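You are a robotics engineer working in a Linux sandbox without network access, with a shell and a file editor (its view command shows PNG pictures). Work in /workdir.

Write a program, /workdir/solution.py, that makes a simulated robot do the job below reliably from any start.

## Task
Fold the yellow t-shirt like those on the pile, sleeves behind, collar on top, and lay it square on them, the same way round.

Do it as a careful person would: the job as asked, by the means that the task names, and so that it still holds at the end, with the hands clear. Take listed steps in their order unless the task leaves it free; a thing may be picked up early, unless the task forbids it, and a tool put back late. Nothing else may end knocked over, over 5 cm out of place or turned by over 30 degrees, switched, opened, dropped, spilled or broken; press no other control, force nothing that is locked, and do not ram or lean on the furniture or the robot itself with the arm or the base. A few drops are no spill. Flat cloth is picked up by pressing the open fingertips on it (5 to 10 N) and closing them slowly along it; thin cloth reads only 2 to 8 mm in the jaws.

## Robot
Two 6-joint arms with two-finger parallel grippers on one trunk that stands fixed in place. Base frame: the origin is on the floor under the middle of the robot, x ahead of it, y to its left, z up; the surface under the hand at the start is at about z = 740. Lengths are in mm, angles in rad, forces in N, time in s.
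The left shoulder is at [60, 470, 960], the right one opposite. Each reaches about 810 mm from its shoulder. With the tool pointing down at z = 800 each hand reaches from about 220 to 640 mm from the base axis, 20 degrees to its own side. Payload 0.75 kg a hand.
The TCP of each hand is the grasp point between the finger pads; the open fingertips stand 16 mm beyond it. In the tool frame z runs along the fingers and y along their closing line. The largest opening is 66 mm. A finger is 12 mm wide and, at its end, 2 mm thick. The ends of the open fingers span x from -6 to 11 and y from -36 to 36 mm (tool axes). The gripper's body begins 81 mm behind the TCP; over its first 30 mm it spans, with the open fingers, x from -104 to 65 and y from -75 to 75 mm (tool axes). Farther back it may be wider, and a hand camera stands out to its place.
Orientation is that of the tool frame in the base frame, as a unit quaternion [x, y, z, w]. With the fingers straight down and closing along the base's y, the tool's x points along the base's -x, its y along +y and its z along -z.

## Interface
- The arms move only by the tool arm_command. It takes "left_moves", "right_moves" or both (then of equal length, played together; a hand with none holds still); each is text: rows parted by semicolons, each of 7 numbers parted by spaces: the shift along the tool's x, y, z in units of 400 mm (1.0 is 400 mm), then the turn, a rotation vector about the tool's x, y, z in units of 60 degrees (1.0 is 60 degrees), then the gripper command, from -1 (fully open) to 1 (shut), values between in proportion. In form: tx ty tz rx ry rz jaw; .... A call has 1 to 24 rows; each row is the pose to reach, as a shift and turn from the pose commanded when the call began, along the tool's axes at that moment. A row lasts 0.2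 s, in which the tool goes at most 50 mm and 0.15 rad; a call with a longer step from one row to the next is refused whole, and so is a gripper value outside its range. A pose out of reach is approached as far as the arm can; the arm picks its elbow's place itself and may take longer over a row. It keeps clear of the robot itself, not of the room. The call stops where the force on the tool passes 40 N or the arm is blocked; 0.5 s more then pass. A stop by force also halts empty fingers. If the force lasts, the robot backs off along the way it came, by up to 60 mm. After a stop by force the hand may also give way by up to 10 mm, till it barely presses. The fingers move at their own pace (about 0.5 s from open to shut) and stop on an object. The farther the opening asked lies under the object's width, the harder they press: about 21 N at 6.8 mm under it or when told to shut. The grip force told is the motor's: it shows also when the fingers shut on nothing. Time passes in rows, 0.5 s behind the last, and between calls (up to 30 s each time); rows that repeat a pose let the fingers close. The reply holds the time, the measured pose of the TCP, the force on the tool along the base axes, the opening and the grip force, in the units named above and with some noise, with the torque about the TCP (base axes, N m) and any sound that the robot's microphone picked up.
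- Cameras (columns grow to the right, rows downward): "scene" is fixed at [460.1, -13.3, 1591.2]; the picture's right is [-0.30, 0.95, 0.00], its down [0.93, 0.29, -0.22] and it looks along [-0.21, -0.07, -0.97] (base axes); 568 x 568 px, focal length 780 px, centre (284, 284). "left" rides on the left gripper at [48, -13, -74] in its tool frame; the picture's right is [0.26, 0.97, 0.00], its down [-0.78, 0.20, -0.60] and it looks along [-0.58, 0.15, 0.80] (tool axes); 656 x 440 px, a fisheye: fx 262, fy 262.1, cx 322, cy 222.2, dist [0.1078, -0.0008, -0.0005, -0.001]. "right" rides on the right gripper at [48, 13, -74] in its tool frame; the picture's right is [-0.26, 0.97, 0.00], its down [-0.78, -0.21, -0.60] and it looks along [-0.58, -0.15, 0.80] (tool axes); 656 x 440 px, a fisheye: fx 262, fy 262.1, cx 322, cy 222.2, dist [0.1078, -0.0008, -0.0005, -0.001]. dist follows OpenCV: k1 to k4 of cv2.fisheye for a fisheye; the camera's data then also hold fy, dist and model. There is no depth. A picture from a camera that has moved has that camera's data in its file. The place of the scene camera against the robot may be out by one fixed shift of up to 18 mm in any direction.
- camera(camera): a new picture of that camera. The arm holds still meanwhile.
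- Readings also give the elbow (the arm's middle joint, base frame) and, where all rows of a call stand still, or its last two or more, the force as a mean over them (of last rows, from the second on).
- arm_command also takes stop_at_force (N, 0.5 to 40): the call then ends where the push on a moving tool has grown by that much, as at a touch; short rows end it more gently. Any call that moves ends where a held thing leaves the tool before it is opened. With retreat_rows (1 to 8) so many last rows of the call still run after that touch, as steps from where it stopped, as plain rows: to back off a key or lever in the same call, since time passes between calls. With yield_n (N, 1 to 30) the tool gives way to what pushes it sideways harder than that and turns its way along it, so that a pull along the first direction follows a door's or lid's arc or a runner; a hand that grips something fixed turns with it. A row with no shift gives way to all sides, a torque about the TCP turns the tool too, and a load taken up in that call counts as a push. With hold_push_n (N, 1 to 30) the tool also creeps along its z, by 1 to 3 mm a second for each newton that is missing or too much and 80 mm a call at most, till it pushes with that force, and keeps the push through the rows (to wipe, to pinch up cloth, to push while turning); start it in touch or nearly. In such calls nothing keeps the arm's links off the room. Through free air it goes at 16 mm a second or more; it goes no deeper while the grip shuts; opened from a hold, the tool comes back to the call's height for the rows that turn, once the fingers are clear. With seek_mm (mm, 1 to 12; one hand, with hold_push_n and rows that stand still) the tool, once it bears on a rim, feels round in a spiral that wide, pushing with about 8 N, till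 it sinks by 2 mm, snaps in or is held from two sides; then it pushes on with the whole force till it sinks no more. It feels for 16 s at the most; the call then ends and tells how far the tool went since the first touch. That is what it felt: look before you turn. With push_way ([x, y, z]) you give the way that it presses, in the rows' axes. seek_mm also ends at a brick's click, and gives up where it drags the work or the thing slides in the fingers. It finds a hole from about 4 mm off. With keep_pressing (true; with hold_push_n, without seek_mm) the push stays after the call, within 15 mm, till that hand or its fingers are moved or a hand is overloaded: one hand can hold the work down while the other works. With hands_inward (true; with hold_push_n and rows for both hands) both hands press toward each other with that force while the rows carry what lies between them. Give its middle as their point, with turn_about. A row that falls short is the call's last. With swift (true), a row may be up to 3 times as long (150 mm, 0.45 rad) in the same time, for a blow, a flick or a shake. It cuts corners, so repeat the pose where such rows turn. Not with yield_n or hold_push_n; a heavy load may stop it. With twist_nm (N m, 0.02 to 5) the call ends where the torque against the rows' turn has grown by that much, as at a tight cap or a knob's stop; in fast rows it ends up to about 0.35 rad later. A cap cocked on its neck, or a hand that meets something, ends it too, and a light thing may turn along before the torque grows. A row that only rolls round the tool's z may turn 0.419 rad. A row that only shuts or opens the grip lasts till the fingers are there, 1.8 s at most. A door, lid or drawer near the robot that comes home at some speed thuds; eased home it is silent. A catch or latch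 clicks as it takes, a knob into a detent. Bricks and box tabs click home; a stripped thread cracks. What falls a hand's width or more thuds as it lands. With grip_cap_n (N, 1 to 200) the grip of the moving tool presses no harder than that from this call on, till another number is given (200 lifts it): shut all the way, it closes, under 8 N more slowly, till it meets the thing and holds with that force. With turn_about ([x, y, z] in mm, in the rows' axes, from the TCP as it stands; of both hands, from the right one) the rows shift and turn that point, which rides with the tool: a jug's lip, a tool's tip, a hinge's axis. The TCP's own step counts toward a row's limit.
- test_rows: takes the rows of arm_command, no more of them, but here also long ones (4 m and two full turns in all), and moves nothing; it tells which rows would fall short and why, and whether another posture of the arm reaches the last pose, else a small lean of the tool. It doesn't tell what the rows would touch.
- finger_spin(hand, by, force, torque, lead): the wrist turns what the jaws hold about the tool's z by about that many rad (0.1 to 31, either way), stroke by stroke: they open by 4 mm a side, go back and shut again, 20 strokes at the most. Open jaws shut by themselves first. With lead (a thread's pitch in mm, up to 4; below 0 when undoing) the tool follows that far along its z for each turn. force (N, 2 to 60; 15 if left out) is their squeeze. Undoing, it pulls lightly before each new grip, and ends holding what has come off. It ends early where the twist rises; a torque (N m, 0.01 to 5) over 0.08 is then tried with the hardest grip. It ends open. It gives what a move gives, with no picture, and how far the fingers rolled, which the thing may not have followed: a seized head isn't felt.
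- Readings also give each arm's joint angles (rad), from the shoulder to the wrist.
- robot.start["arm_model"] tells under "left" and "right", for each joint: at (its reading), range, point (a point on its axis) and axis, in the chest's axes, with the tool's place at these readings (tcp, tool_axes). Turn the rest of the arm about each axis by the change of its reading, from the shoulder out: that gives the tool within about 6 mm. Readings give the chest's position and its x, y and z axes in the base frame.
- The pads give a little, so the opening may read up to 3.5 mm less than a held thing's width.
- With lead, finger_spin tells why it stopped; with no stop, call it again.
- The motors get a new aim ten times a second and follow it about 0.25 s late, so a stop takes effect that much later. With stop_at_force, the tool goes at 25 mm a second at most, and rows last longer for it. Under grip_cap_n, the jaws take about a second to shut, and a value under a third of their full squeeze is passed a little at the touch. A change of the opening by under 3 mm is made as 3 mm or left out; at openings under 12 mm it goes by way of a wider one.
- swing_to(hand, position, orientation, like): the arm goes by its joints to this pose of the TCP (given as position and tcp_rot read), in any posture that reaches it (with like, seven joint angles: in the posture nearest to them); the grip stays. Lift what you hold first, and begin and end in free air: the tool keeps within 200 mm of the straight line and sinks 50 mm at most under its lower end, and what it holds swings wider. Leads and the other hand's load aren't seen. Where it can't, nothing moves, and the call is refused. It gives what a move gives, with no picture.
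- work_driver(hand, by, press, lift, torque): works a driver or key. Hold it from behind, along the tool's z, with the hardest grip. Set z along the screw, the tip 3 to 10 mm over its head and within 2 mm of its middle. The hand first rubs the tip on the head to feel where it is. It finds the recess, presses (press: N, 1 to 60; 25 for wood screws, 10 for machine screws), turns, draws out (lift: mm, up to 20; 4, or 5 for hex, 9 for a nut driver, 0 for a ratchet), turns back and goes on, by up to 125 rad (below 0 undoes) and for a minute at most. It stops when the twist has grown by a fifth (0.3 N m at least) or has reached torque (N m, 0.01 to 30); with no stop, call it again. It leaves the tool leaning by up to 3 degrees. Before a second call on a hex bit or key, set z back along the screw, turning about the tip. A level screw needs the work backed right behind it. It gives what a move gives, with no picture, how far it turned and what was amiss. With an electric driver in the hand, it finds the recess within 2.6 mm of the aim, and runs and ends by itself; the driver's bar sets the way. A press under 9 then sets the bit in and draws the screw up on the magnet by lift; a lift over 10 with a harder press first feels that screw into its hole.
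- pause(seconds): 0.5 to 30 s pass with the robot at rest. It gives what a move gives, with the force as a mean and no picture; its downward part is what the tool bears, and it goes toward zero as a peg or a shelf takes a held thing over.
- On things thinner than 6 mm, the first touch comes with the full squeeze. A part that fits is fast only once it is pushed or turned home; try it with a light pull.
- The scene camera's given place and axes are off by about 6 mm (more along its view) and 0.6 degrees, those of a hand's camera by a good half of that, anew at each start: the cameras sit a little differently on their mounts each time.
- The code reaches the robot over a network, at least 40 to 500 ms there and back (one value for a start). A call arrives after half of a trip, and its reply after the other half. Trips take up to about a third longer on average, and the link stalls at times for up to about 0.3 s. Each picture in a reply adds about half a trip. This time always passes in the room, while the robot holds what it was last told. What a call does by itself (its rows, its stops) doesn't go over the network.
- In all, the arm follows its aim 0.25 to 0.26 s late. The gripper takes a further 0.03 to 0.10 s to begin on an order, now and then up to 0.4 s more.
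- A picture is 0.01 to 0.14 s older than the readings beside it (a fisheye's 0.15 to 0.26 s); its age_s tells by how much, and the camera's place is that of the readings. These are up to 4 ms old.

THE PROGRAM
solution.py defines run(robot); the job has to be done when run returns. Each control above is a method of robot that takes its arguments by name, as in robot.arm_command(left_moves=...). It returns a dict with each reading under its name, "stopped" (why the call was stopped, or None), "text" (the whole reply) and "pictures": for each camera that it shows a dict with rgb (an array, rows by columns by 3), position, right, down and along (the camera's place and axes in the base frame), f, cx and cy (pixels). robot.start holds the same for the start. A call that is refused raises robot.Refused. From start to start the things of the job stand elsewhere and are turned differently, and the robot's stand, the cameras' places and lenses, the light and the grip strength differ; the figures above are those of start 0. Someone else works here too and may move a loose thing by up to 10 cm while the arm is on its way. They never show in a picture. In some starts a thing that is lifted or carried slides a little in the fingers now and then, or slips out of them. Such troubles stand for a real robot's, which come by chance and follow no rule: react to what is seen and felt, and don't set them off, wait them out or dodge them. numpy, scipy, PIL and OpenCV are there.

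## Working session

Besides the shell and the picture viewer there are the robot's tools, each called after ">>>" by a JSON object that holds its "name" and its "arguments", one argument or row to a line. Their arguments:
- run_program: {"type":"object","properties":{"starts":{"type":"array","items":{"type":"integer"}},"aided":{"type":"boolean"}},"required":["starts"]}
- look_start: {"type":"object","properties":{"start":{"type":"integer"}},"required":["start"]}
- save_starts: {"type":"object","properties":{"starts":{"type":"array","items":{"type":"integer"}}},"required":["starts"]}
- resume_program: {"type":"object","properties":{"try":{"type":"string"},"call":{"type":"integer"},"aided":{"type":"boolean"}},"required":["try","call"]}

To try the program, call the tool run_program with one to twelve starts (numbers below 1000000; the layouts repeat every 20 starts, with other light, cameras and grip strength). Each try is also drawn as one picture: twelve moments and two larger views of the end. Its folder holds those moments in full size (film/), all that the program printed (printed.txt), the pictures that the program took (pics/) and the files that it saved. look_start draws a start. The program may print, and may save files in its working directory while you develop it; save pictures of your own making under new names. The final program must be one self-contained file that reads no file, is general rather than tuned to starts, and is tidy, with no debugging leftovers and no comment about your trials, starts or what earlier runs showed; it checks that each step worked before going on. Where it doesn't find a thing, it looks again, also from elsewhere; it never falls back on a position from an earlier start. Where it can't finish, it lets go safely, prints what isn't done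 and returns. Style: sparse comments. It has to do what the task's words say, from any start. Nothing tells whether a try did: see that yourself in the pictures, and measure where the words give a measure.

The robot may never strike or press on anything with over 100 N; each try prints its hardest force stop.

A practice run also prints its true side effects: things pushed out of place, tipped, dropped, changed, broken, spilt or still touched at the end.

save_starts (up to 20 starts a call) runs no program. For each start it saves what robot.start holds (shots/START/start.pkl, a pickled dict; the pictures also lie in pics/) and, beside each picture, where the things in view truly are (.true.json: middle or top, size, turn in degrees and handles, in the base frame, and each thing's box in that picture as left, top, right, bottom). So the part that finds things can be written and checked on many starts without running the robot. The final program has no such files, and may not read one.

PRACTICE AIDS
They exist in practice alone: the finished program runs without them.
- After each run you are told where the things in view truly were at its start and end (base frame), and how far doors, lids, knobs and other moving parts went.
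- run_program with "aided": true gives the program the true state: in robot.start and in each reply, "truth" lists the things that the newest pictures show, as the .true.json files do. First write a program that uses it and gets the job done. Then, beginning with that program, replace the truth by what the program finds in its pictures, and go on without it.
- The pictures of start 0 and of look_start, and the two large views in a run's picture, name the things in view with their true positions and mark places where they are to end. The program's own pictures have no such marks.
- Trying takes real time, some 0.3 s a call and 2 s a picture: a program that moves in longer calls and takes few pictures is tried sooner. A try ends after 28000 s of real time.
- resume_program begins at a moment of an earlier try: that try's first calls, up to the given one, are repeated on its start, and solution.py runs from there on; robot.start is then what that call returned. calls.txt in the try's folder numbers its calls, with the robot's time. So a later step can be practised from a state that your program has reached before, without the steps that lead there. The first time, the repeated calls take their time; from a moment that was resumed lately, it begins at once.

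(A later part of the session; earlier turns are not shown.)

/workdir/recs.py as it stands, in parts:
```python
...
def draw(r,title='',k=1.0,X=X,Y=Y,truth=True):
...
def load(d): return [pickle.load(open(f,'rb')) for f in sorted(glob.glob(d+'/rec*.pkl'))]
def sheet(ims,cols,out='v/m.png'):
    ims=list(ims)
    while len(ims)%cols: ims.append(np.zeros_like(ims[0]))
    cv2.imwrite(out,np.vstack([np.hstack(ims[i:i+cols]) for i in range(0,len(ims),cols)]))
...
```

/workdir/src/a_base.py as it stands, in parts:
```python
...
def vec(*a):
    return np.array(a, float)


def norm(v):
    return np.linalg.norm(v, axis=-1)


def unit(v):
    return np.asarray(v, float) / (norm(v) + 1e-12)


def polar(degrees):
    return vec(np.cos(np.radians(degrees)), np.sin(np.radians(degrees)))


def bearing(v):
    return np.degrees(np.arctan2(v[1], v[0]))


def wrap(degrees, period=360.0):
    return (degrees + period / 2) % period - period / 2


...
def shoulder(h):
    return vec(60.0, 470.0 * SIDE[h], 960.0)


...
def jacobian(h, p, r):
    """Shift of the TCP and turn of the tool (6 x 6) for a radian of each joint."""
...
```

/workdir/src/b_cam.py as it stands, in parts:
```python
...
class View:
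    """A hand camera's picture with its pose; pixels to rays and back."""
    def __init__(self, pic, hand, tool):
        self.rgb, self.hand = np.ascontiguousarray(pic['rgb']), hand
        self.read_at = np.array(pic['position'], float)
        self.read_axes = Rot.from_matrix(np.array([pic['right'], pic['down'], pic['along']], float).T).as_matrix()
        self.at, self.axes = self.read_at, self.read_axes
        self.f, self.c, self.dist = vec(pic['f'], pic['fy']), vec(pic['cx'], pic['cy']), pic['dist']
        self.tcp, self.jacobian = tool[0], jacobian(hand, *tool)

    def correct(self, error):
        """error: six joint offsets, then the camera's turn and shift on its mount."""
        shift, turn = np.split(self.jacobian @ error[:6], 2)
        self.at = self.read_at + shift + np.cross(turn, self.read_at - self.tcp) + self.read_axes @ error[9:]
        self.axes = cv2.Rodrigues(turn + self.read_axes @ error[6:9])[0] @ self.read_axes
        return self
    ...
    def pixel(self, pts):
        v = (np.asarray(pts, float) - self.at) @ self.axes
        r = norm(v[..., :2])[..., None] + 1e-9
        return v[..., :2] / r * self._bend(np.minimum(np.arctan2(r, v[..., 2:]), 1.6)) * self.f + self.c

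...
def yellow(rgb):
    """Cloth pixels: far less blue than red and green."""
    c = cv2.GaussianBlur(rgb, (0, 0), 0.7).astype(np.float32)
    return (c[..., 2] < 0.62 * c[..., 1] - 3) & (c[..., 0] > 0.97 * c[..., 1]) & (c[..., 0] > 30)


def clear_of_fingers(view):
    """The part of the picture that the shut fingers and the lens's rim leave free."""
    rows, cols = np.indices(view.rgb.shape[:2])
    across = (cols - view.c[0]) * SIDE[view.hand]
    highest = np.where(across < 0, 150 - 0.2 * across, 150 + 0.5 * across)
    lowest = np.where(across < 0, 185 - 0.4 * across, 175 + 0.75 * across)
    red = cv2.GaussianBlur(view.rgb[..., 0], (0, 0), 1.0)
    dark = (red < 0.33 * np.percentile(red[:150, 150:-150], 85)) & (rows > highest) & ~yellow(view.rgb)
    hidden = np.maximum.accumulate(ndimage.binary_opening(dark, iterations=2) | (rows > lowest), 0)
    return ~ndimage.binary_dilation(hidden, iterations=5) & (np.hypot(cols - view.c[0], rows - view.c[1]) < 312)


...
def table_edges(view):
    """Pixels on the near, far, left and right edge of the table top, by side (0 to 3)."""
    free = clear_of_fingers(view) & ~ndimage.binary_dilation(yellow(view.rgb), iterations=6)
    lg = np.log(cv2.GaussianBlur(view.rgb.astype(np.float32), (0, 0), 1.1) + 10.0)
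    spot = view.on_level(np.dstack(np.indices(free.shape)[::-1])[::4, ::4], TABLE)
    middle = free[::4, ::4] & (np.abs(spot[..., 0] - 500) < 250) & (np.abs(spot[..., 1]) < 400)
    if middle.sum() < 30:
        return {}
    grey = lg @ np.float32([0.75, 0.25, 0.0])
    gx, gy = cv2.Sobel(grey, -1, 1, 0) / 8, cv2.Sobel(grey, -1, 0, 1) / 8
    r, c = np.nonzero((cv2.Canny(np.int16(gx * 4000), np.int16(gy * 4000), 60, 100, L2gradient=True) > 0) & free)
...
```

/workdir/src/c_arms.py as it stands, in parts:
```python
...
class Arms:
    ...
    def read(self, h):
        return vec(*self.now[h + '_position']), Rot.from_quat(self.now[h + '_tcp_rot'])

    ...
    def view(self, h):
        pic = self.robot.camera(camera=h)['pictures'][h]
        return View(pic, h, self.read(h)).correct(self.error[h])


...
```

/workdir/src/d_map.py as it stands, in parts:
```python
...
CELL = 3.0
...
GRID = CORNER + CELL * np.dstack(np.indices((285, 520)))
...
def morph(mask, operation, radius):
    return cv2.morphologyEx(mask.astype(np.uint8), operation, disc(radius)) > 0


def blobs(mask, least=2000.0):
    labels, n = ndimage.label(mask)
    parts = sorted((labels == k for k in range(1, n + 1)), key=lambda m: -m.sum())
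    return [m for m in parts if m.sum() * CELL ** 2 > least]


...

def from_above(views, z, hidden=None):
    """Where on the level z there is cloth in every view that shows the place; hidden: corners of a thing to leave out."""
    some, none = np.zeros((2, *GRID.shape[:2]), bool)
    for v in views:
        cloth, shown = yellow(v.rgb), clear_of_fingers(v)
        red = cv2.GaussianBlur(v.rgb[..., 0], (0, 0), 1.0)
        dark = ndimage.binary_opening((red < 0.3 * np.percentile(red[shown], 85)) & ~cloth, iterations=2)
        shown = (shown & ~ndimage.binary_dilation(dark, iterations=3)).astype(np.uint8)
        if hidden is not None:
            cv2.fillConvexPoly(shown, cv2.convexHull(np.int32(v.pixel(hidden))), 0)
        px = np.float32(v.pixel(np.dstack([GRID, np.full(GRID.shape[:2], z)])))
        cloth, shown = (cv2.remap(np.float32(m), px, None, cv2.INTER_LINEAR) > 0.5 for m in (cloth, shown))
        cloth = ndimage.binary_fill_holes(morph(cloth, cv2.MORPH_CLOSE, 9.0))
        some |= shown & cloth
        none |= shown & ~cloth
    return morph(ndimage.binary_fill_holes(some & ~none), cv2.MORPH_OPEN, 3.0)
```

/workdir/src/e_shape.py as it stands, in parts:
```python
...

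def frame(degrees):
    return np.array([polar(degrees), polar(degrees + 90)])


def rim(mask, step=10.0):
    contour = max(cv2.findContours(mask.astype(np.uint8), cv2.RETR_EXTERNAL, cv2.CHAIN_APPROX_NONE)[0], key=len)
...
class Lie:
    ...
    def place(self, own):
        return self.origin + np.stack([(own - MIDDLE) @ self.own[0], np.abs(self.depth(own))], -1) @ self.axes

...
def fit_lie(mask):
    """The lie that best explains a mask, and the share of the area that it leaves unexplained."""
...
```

View /workdir/v/m.png

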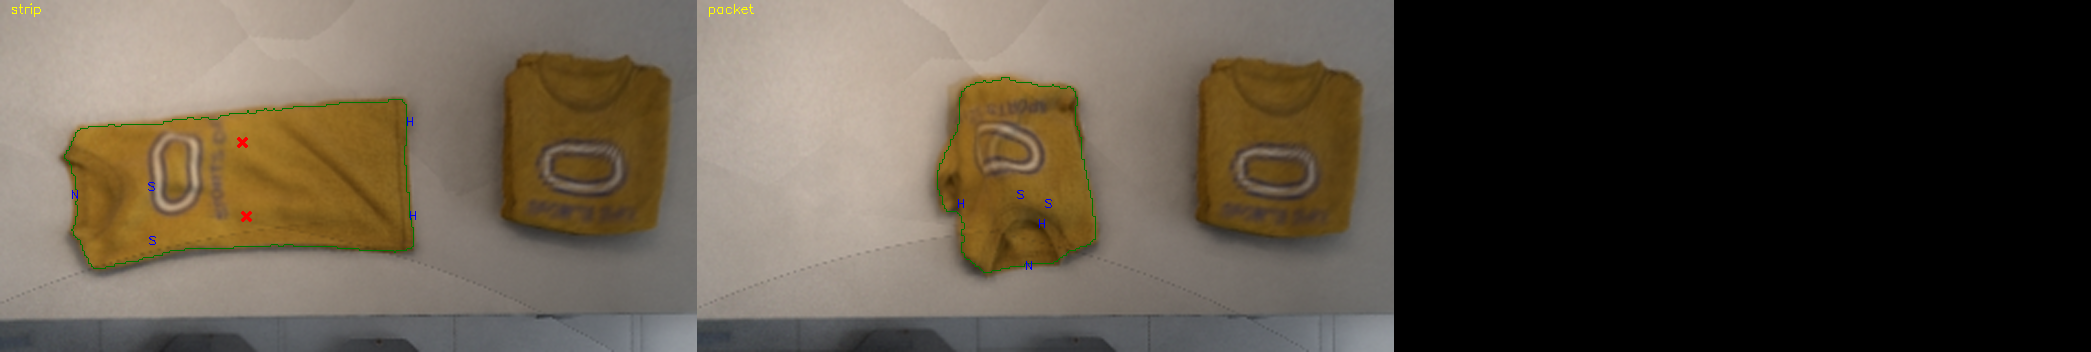

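View /workdir/runs/024_start4/film.png

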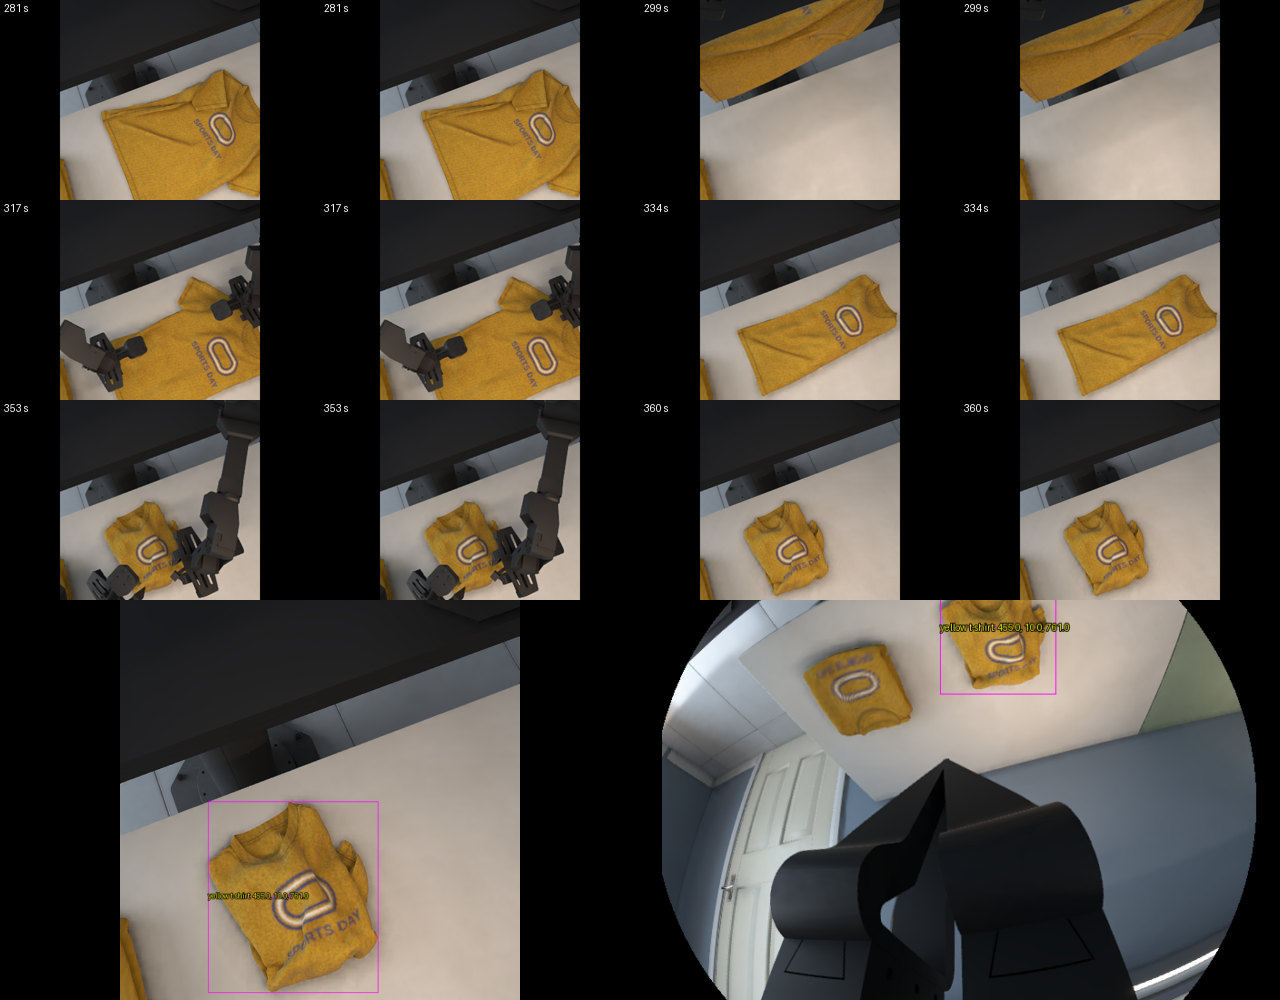

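```bash
cd /workdir
python - <<'E'
import sys; sys.path.insert(0,'/workdir')
from recs import *
ims=[]
for d in sorted(glob.glob('runs/009_*')):
    R=load(d)
    print(d,[r['tag'] for r in R])
    for r in R:
        if r['tag'] in('diag','side'): ims.append(draw(r,d.split('start')[-1],0.95,X=(150,830),Y=(-300,620)))
print(len(ims)); sheet(ims,6)
E
```

```text
runs/009_start0 ['heap', 'trail', 'again', 'trail', 'trail', 'trail']
runs/009_start1 ['heap', 'trail', 'trail', 'trail', 'trail']
runs/009_start10 ['heap', 'trail', 'trail', 'trail', 'trail', 'trail']
runs/009_start12 ['heap', 'trail', 'trail']
runs/009_start13 ['heap', 'trail', 'trail', 'diag', 'side']
runs/009_start17 ['heap', 'trail', 'trail', 'trail', 'trail', 'trail']
runs/009_start18 ['heap', 'trail', 'trail', 'diag', 'trail', 'trail', 'diag', 'side']
runs/009_start3 ['heap', 'trail', 'trail', 'trail', 'diag', 'trail', 'trail', 'trail', 'trail', 'diag']
runs/009_start4 ['heap', 'trail', 'trail', 'diag', 'trail', 'diag', 'side']
runs/009_start5 ['heap', 'trail', 'trail', 'diag']
runs/009_start7 ['heap', 'trail', 'trail', 'trail', 'trail', 'trail']
runs/009_start9 ['heap', 'trail', 'trail', 'trail', 'trail', 'trail']
11
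```

View /workdir/v/m.png

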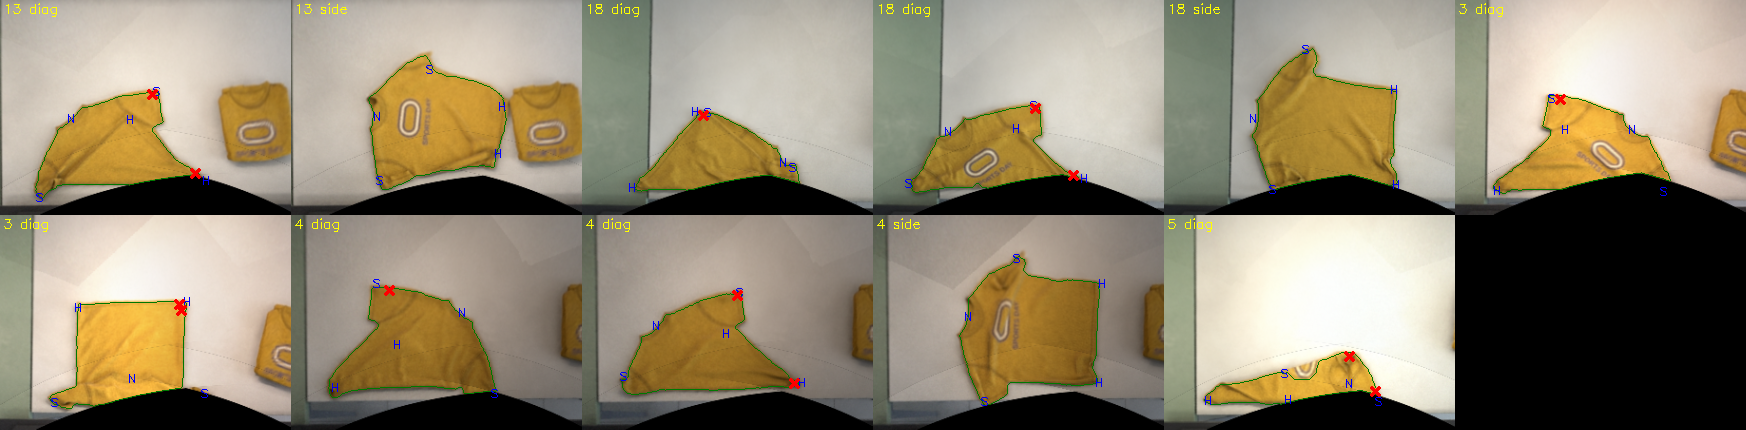

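```bash
cd /workdir; for s in 0 1 7 12; do echo "== $s"; grep -v "own " runs/009_start$s/log.txt | cut -c1-170 | sed -n '4,26p'; done | head -100
python - <<'E'
import sys; sys.path.insert(0,'/workdir')
from recs import *
ims=[]
for s in (0,1,7,10,17,9):
    R=load(f'runs/009_start{s}')
    for r in R[:5]: ims.append(draw(r,str(s),0.9,X=(150,750),Y=(-330,620)))
sheet(ims,5)
E
```

```text
== 0
opening 66.0 right -70.0
[29.4 63s] look 0 heap area 25 | l [ 267  303 1237] d[-4  4  3] F[ -5   4 -11] w0.0 | r [ 268 -127 1229] d[-1  4 -6] F[-2 -2 -6] w0.0
[37.4 113s] pinched | l [403  36 743] d[ 8 -4 16] F[-3  6 12] w8.7 | r [ 297 -543 1131] d[-3 -3  1] F[1 1 4] w0.0
[38.3 133s] lifted | l [392  48 768] d[ -2   6 -21] F[ 2 -3 -4] w8.4 | r [ 297 -543 1130] d[-3 -3  1] F[1 1 2] w0.0
[42.9 199s] hang | l [ 374 -119 1309] d[  3  -9 -22] F[ 0  1 -4] w8.1 | r [ 296 -543 1129] d[-3 -4  0] F[0 0 2] w0.0
[48.1 284s] look 1 trail area 52 | l [373 408 938] d[ 2 -2 -1] F[ 7 -2  1] w7.8 | r [ 280 -201 1237] d[ 0 -1  2] F[ -4  -7 -13] w0.0
reach 248
[62.9 440s] pinched | l [449 180 738] d[ 6 -3 12] F[-1  2 15] w8.4 | r [ 296 -539 1129] d[-4  1 -1] F[0 1 3] w0.0
[64.4 455s] lifted | l [439 187 772] d[ -4   4 -18] F[ 2 -2 -4] w0.0 | r [ 296 -539 1129] d[-4  1 -1] F[0 1 2] w0.0
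[70.8 474s] look 2 again area 53 | l [ 266  304 1236] d[-4  5  1] F[ -6   4 -11] w0.0 | r [ 271 -126 1231] d[ 1  5 -4] F[2 4 2] w0.0
[88.0 637s] pinched | l [441 200 742] d[ 8 -1 16] F[-1  3 15] w7.1 | r [ 297 -540 1130] d[-3  0  0] F[-1  1  1] w0.0
[89.0 646s] lifted | l [429 208 775] d[ -3   6 -15] F[ 1 -1 -5] w5.9 | r [ 297 -540 1130] d[-3  0  0] F[0 0 1] w0.0
[94.4 703s] hang | l [ 371 -110 1334] d[-1  0  1] F[ -6  13 -10] w5.6 | r [ 298 -540 1129] d[-2  0  0] F[-1  1  0] w0.0
[99.6 747s] look 3 trail area 60 | l [370 409 936] d[-1  0 -4] F[ 7 -1  2] w5.3 | r [ 280 -204 1237] d[-1 -4  2] F[ -4  -9 -12] w0.0
reach 365
[112.0 849s] pinched | l [457  63 742] d[ 7 -3 15] F[-2  3  9] w4.3 | r [ 297 -544 1133] d[-3 -4  3] F[0 1 3] w0.0
[113.0 866s] lifted | l [447  71 769] d[ -2   4 -21] F[ 4 -4 -4] w4.3 | r [ 297 -544 1133] d[-3 -4  3] F[-1  0  1] w0.0
[117.5 968s] hang | l [ 376 -115 1321] d[  4  -4 -11] F[-1  3 -5] w4.0 | r [ 297 -544 1132] d[-3 -4  3] F[-1  1  1] w0.0
[122.8 1047s] look 4 trail area 49 | l [371 409 937] d[ 0  0 -3] F[ 8 -2  1] w4.0 | r [ 279 -205 1239] d[-1 -5  4] F[ -4  -8 -12] w0.0
reach 339
[137.1 1115s] pinched | l [459  89 738] d[-1 -5 12] F[ 0 -1 10] w3.1 | r [ 299 -541 1132] d[-1 -1  2] F[0 1 2] w0.0
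[138.1 1122s] lifted | l [451  97 770] d[ -8   3 -20] F[-2  0 -5] w2.8 | r [ 299 -541 1132] d[-1 -1  2] F[0 2 2] w0.0
[142.7 1152s] hang | l [ 376 -117 1311] d[  4  -7 -21] F[ 2 -3 -1] w2.8 | r [ 299 -541 1131] d[-1 -1  1] F[-1  1  1] w0.0
== 1
opening 44.0 right -70.0
[39.1 73s] look 0 heap area 27 | l [ 265  304 1238] d[-5  5  3] F[ -5   5 -11] w0.0 | r [ 269 -124 1229] d[-1  6 -5] F[ 3  9 11] w0.0
[52.2 170s] pinched | l [374   1 747] d[10 -7 20] F[-1  3 13] w7.3 | r [ 299 -539 1133] d[-2  1  3] F[0 1 2] w0.0
[53.8 191s] lifted | l [361  13 771] d[ -2   4 -19] F[  7 -10  -5] w1.3 | r [ 299 -539 1132] d[-1  1  3] F[0 0 1] w0.0
[58.8 229s] hang | l [ 363 -118 1311] d[  2  -9 -20] F[ 3 -6  1] w1.3 | r [ 299 -539 1132] d[-1  1  3] F[0 0 1] w0.0
[64.0 264s] look 1 trail area 53 | l [359 408 939] d[-2 -2 -1] F[ 6 -3  2] w1.3 | r [ 278 -203 1237] d[-3 -3  3] F[-4 -7 -9] w0.0
reach 317
[76.3 360s] pinched | l [466 117 742] d[ 5 -4 15] F[-6  5 11] w2.7 | r [ 297 -540 1133] d[-3 -1  4] F[0 1 3] w0.0
[77.5 378s] lifted | l [457 125 773] d[ -3   3 -17] F[ 8 -7 -4] w2.5 | r [ 297 -540 1133] d[-3 -1  3] F[-1  0  2] w0.0
[82.7 426s] hang | l [ 364 -117 1314] d[  4  -7 -18] F[ 3 -8  3] w2.3 | r [ 297 -541 1132] d[-3 -1  3] F[-1  1  1] w0.0
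[88.0 470s] look 2 trail area 45 | l [360 409 938] d[ 0 -1 -2] F[ 4 -1  3] w2.3 | r [ 277 -203 1237] d[-4 -3  2] F[ -4  -6 -10] w0.0
reach 388
   ODD stopped in row 3 (left hand): the held thing left the tool; the commanded pose is now the measured one {'stopped in row 3 (left hand)': 'the held thing left the to
[100.6 556s] pinched | l [357  29 745] d[0 0 1] F[ 3 -5  5] w6.0 | r [ 295 -541 1133] d[-5 -2  4] F[-2  0 -2] w0.0
[101.8 567s] lifted | l [350  36 777] d[  1   2 -13] F[  8 -11  -4] w4.4 | r [ 295 -541 1134] d[-5 -2  4] F[-1 -1 -1] w0.0
[106.8 611s] hang | l [ 363 -115 1314] d[  3  -5 -18] F[ 1  0 -3] w4.3 | r [ 295 -541 1134] d[-5 -2  4] F[-1  0 -1] w0.0
[112.0 656s] look 3 trail area 35 | l [360 408 937] d[ 0 -2 -3] F[ 6 -2  2] w4.3 | r [ 274 -200 1240] d[-6  0  6] F[ -4  -7 -11] w0.0
reach 365
[122.9 723s] pinched | l [338  54 742] d[ 9 -3 15] F[ 3 -1 15] w2.3 | r [ 295 -541 1138] d[-6 -1  8] F[0 1 3] w0.0
[124.1 735s] lifted | l [327  64 775] d[ -2   6 -15] F[ 2 -3 -5] w2.3 | r [ 295 -541 1137] d[-5 -1  8] F[0 1 2] w0.0
[129.3 776s] hang | l [ 362 -115 1317] d[  1  -5 -15] F[ 2 -2  0] w2.3 | r [ 295 -541 1137] d[-5 -1  7] F[-1  1  1] w0.0
[134.4 867s] look 4 trail area 60 | l [359 408 937] d[-1 -2 -3] F[ 7 -2  2] w2.3 | r [ 276 -202 1239] d[-4 -2  5] F[-3 -7 -8] w0.0
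reach 415
== 7
opening 66.0 right -70.0
[44.2 78s] look 0 heap area 26 | l [ 268  303 1238] d[-2  3  3] F[-4  3 -8] w0.0 | r [ 269 -124 1227] d[-1  6 -7] F[ 6 13 13] w0.0
[53.6 133s] pinched | l [355  27 746] d[10 -6 19] F[ 1  3 14] w7.0 | r [ 300 -541 1133] d[ 0 -1  3] F[-1  1  2] w0.0
[54.9 155s] lifted | l [344  39 777] d[  0   6 -12] F[ 6 -9 -4] w6.8 | r [ 299 -541 1133] d[-1 -1  3] F[0 1 0] w0.0
[60.0 236s] hang | l [ 388 -114 1313] d[  6  -4 -19] F[  7 -13   8] w6.5 | r [ 300 -541 1132] d[-1 -1  2] F[-2  1  1] w0.0
[65.5 288s] look 1 trail area 73 | l [382 407 939] d[ 0 -3 -1] F[ 5 -1  0] w6.5 | r [ 278 -203 1237] d[-2 -4  2] F[ -4  -7 -12] w0.0
reach 303
[82.2 414s] pinched | l [456 119 744] d[10 -5 17] F[-3  4 11] w4.5 | r [ 295 -539 1131] d[-5  1  1] F[-1  1  2] w0.0
[83.6 423s] lifted | l [444 126 776] d[ -1   2 -14] F[ 3 -1 -3] w3.5 | r [ 295 -540 1131] d[-5  1  1] F[0 2 1] w0.0
[88.7 457s] hang | l [ 386 -114 1318] d[  3  -4 -14] F[ 4 -7  4] w3.5 | r [ 295 -540 1131] d[-5  0  1] F[-1  1  0] w0.0
[94.2 505s] look 2 trail area 67 | l [384 409 942] d[2 0 2] F[ 4 -1  3] w3.5 | r [ 276 -203 1237] d[-4 -3  1] F[ -4  -8 -12] w0.0
reach 398
[106.9 577s] pinched | l [405  19 745] d[ 9 -5 18] F[-1  4 14] w4.5 | r [ 297 -540 1133] d[-3  0  3] F[0 1 3] w0.0
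[108.2 589s] lifted | l [396  28 771] d[  0   3 -18] F[ 0  1 -4] w4.2 | r [ 297 -540 1132] d[-3  0  3] F[-1  0  2] w0.0
[113.4 634s] hang | l [ 387 -116 1313] d[  4  -6 -18] F[ 1 -1 -2] w4.2 | r [ 297 -540 1132] d[-3  0  2] F[-1  1  1] w0.0
[118.9 681s] look 3 trail area 45 | l [382 409 942] d[-1 -1  2] F[ 5 -1  1] w4.2 | r [ 277 -205 1237] d[-4 -5  2] F[ -4  -7 -11] w0.0
reach 323
[131.5 770s] pinched | l [347  97 747] d[12 -5 20] F[-1  5 17] w4.5 | r [ 298 -542 1129] d[-3 -2 -1] F[0 1 3] w0.0
[132.8 785s] lifted | l [335 107 776] d[  1   5 -14] F[ 3 -2 -4] w4.0 | r [ 298 -542 1129] d[-3 -2 -1] F[-1  1  2] w0.0
[138.6 889s] hang | l [ 383 -107 1334] d[1 3 2] F[-5 11 -8] w4.0 | r [ 298 -542 1128] d[-2 -2 -2] F[-1  1  1] w0.0
[144.1 996s] look 4 trail area 52 | l [382 408 939] d[ 0 -2 -1] F[ 5 -2  2] w4.0 | r [ 277 -204 1238] d[-3 -5  3] F[ -4  -7 -11] w0.0
reach 327
[160.6 1091s] pinched | l [330  94 745] d[13 -6 18] F[ 1  3 20] w6.2 | r [ 296 -543 1129] d[-4 -3 -1] F[0 1 3] w0.0
== 12
opening 44.0 right -65.70541285901574
[46.1 79s] look 0 heap area 27 | l [ 267  302 1236] d[-3  2  1] F[ -5   5 -10] w0.0 | r [ 268 -128 1234] d[-2  2 -1] F[ 3  9 10] w0.0
[55.8 143s] pinched | l [299  77 744] d[11 -5 17] F[-1  6 19] w5.9 | r [ 296 -542 1130] d[-4 -3  0] F[-1  1  2] w0.0
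[57.1 163s] lifted | l [289  87 775] d[  1   4 -15] F[ 2 -2 -6] w5.3 | r [ 296 -542 1130] d[-4 -3  0] F[-1  2  2] w0.0
[62.6 232s] hang | l [ 345 -114 1312] d[  2  -9 -20] F[-1  3 -5] w5.3 | r [ 297 -542 1130] d[-4 -3  0] F[-1  1  0] w0.0
[68.0 299s] look 1 trail area 49 | l [344 412 940] d[ 1 -2  0] F[ 7 -1  3] w5.3 | r [ 276 -204 1238] d[-4 -5  3] F[-2 -3 -4] w0.0
reach 339
[85.0 474s] pinched | l [391  85 742] d[12 -2 15] F[ 6 -3 17] w8.7 | r [ 296 -540 1131] d[-4  0  1] F[-1  0  2] w0.0
[86.8 491s] lifted | l [376  94 773] d[ -2   6 -17] F[-2  3 -4] w3.4 | r [ 296 -540 1130] d[-4  0  0] F[-1  1  0] w0.0
[92.0 532s] hang | l [ 346 -113 1317] d[  3  -8 -16] F[-2  6 -7] w3.1 | r [ 296 -540 1130] d[-4  0  0] F[-1  1  0] w0.0
[97.3 579s] look 2 trail area 48 | l [345 413 942] d[ 2 -1  2] F[ 6 -1  3] w3.1 | r [ 277 -206 1237] d[-4 -6  2] F[ -4  -8 -11] w0.0
reach 408
[114.8 691s] pinched | l [344 414 941] d[ 1 -1  1] F[ 3 -1  0] w3.1 | r [400  29 743] d[ 2  8 16] F[ -8 -11   8] w6.8
[116.7 704s] lifted | l [344 414 941] d[ 1 -1  1] F[2 0 0] w3.1 | r [393  18 769] d[ -4  -3 -21] F[ 7 10 -5] w3.7
[119.2 725s] up | l [ 396  350 1131] d[-2  2  1] F[-9  3 -7] w3.1 | r [ 399  -63 1113] d[  1   4 -17] F[ 8 11  6] w3.7
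   sep 444 lag 6 3.1 3.7
   sep 474 lag 6 3.1 3.7
   sep 504 lag 7 3.4 3.7
   sep 534 lag 8 3.4 3.7
   sep 564 lag 13 3.4 3.7
   sep 594 lag 20 3.4 4.0
[126.0 785s] taut 555 | l [ 400  517 1125] d[  2 -11  -5] F[-3 -9 -5] w3.4 | r [ 394  -57 1116] d[ -3   9 -14] F[ 6 16  4] w4.0
   ODD None {'left hand out of reach, approached as far as the arm can': "row 2 (row 2: the arm would meet the robot's body; short by 13.0 mm and 0.0 rad)"}
```

View /workdir/v/m.png

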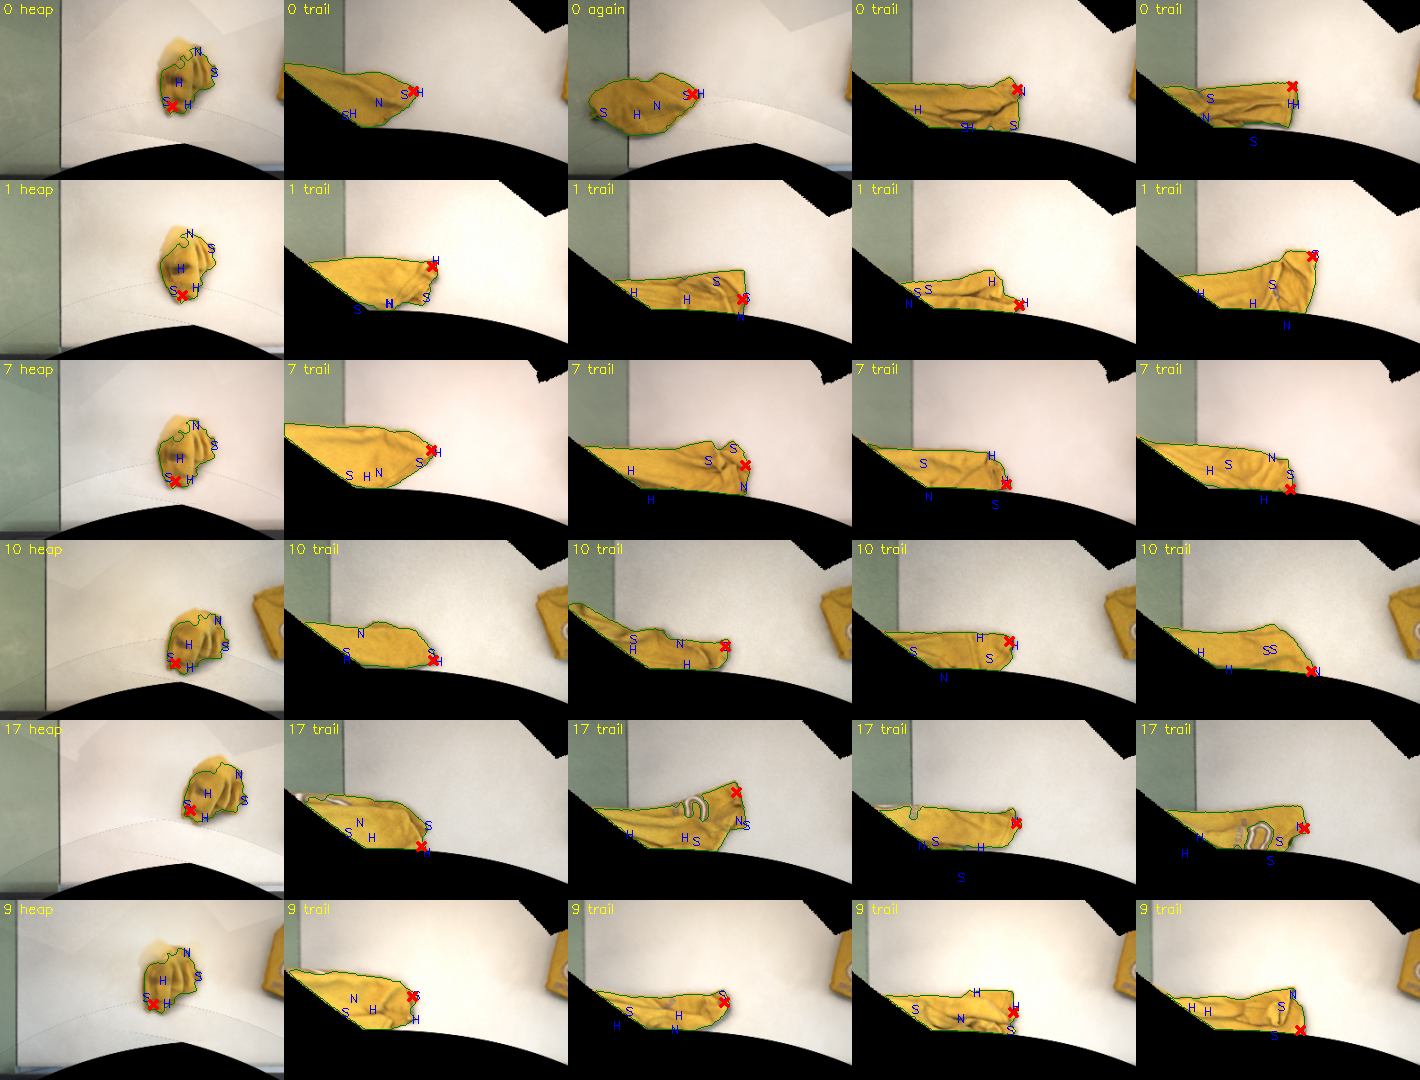

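```bash
cd /workdir
python - <<'E'
s=open('src/d_map.py').read()
a=s.index("def from_above")
s=s[:a]+'''def from_above(views, z, hidden=None):
    """Where on the level z there is cloth in every view that shows the place, and where it bears print.

    hidden: the corners of a thing to leave out.
    """
    some, none, marked = np.zeros((3, *GRID.shape[:2]), bool)
    for v in views:
        shown = v.shown.copy()
        if hidden is not None:
            cv2.fillConvexPoly(shown, cv2.convexHull(np.int32(v.pixel(hidden))), 0)
        px = np.float32(v.pixel(np.dstack([GRID, np.full(GRID.shape[:2], z)])))
        plain, shown = (cv2.remap(np.float32(m), px, None, cv2.INTER_LINEAR) > 0.5 for m in (v.cloth, shown))
        cloth = ndimage.binary_fill_holes(morph(plain, cv2.MORPH_CLOSE, 9.0))
        some |= shown & cloth
        none |= shown & ~cloth
        marked |= shown & cloth & ~plain
    mask = morph(ndimage.binary_fill_holes(some & ~none), cv2.MORPH_OPEN, 3.0)
    return mask, marked & morph(mask, cv2.MORPH_ERODE, 9.0)


def rectangle(mask):
    """Middle, bearing of the long side, length and width of the least rectangle round a mask."""
    middle, (a, b), angle = cv2.minAreaRect(np.float32(GRID[mask]))
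    return vec(*middle), angle + 90.0 * (a < b), max(a, b), min(a, b)


def extent(mask, p, angle, half=9.0):
    """How far a mask reaches back and forth from p along a bearing."""
    pts = (GRID[mask] - p) @ frame(angle).T
    run = pts[np.abs(pts[:, 1]) < half, 0]
    return (run.min() - CELL / 2, run.max() + CELL / 2) if len(run) else (0.0, 0.0)


def inside(mask, tip, by):
    """A point a little way into the cloth from a tip of it."""
    pts = GRID[mask]
    return tip + by * unit(pts[norm(pts - tip) < 40].mean(0) - tip)
'''
open('src/d_map.py','w').write(s)
s=open('src/e_shape.py').read()
s=s.replace('''def frame(degrees):
    return np.array([polar(degrees), polar(degrees + 90)])


''','')
open('src/e_shape.py','w').write(s)
s=open('src/a_base.py').read()
s=s.replace('''def bearing(v):''','''def frame(degrees):
    return np.array([polar(degrees), polar(degrees + 90)])


def bearing(v):''')
open('src/a_base.py','w').write(s)
s=open('src/b_cam.py').read()
s=s.replace('''        self.tcp, self.jacobian = tool[0], jacobian(hand, *tool)
''','''        self.tcp, self.jacobian = tool[0], jacobian(hand, *tool)
        self.cloth = yellow(self.rgb)
        self.clear = clear_of_fingers(self)
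        red = cv2.GaussianBlur(self.rgb[..., 0], (0, 0), 1.0)
        dark = ndimage.binary_opening((red < 0.3 * np.percentile(red[self.clear], 85)) & ~self.cloth, iterations=2)
        self.shown = np.uint8(self.clear & ~ndimage.binary_dilation(dark, iterations=3))
''')
s=s.replace("(rows > highest) & ~yellow(view.rgb)","(rows > highest) & ~view.cloth")
s=s.replace("free = clear_of_fingers(view) & ~ndimage.binary_dilation(yellow(view.rgb), iterations=6)","free = view.clear & ~ndimage.binary_dilation(view.cloth, iterations=6)")
open('src/b_cam.py','w').write(s)
E
cat >> tools.py <<'E'
def views_of(r):
    out=[]
    for d in r['views']:
        v=View.__new__(View); v.__dict__.update(d)
        v.cloth=yellow(v.rgb); v.clear=clear_of_fingers(v)
        red=cv2.GaussianBlur(v.rgb[...,0],(0,0),1.0)
        dark=ndimage.binary_opening((red<0.3*np.percentile(red[v.clear],85))&~v.cloth,iterations=2)
        v.shown=np.uint8(v.clear&~ndimage.binary_dilation(dark,iterations=3)); out.append(v)
    return out
E
cat > t4.py <<'E'
from tools import *
import recs,time
for d in sorted(glob.glob('runs/009_*'))+['runs/023_start4','runs/024_start4']:
    for i,r in enumerate(recs.load(d)):
        if r['tag'] in ('trail','again'): continue
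        V=views_of(r); t=time.time()
        m,p=from_above(V,779.0); t=time.time()-t
        s=f"{d[5:]} {i} {r['tag']} {t:.1f}s"
        for b in blobs(m,15000):
            c,a,l,w=rectangle(b); fill=b.sum()*9/(l*w)
            if fill>0.85 and l<270 and r['tag'] in('heap','strip'):
                pc=GRID[b&p].mean(0)-c
                s+=f" | pile {c.round()} {wrap(a,180):.0f} {l:.0f}x{w:.0f} fill {fill:.2f} print {(b&p).sum()*9} at {pc.round()}"
        if r['tag']!='heap':
            m,p=from_above(V,744.0); lie,wrong=fit_lie(r['mask'])
            ring=lie.place(vec(0,325))
            s+=f" | wrong {wrong:.2f} print {(p&r['mask']).sum()*9} near {(p&r['mask']&(norm(GRID-ring)<80)).sum()*9}"
        print(s)
E
python t4.py
```

```text
009_start0 0 heap 0.1s | pile [ 482. -410.] -13 223x206 fill 0.92 print 8307 at [-37.   8.]
009_start1 0 heap 0.1s | pile [ 390. -506.] -18 229x213 fill 0.92 print 7722 at [-40.  11.]
009_start10 0 heap 0.1s | pile [ 466. -345.] 18 227x213 fill 0.93 print 8055 at [-41. -18.]
009_start12 0 heap 0.1s | pile [ 471. -228.] 6 221x205 fill 0.94 print 8163 at [-44.  -3.]
009_start13 0 heap 0.1s | pile [ 425. -187.] 7 222x203 fill 0.93 print 8784 at [-44.  -4.]
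009_start13 3 diag 0.1s | wrong 0.11 print 0 near 0
009_start13 4 side 0.1s | wrong 0.15 print 8748 near 6390
009_start17 0 heap 0.1s | pile [ 393. -512.] -18 230x214 fill 0.92 print 8100 at [-39.  14.]
009_start18 0 heap 0.1s | pile [ 401. -462.] -25 229x210 fill 0.92 print 7938 at [-34.  19.]
009_start18 3 diag 0.1s | wrong 0.34 print 0 near 0
009_start18 6 diag 0.1s | wrong 0.23 print 6813 near 6156
009_start18 7 side 0.1s | wrong 0.10 print 0 near 0
009_start3 0 heap 0.1s | pile [ 389. -302.] -15 224x209 fill 0.92 print 7695 at [-39.  14.]
009_start3 4 diag 0.1s | wrong 0.13 print 6642 near 6570
009_start3 9 diag 0.1s | wrong 0.11 print 0 near 0
009_start4 0 heap 0.1s | pile [ 463. -336.] -4 228x210 fill 0.93 print 8685 at [-40.   4.]
009_start4 3 diag 0.1s | wrong 0.05 print 0 near 0
009_start4 5 diag 0.1s | wrong 0.04 print 0 near 0
009_start4 6 side 0.1s | wrong 0.11 print 9036 near 8550
009_start5 0 heap 0.1s | pile [ 473. -397.] -9 224x213 fill 0.93 print 7461 at [-37.   6.]
009_start5 3 diag 0.1s | wrong 1.31 print 0 near 0
009_start7 0 heap 0.1s | pile [ 392. -482.] 8 224x220 fill 0.92 print 7920 at [-43. -15.]
009_start9 0 heap 0.1s | pile [ 505. -368.] -16 221x208 fill 0.92 print 9387 at [-33.  13.]
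023_start4 0 flipped 0.1s | wrong 0.06 print 8946 near 7218
023_start4 1 s3 0.1s | wrong 0.06 print 10053 near 9333
023_start4 2 strip 0.1s | pile [ 463. -335.] -3 229x212 fill 0.93 print 9270 at [-40.   1.] | wrong 0.16 print 12618 near 0
024_start4 0 strip 0.1s | pile [ 462. -334.] -5 227x213 fill 0.92 print 9288 at [-41.  -1.] | wrong 0.17 print 12654 near 0
024_start4 1 packet 0.1s | wrong 0.97 print 10728 near 45
```

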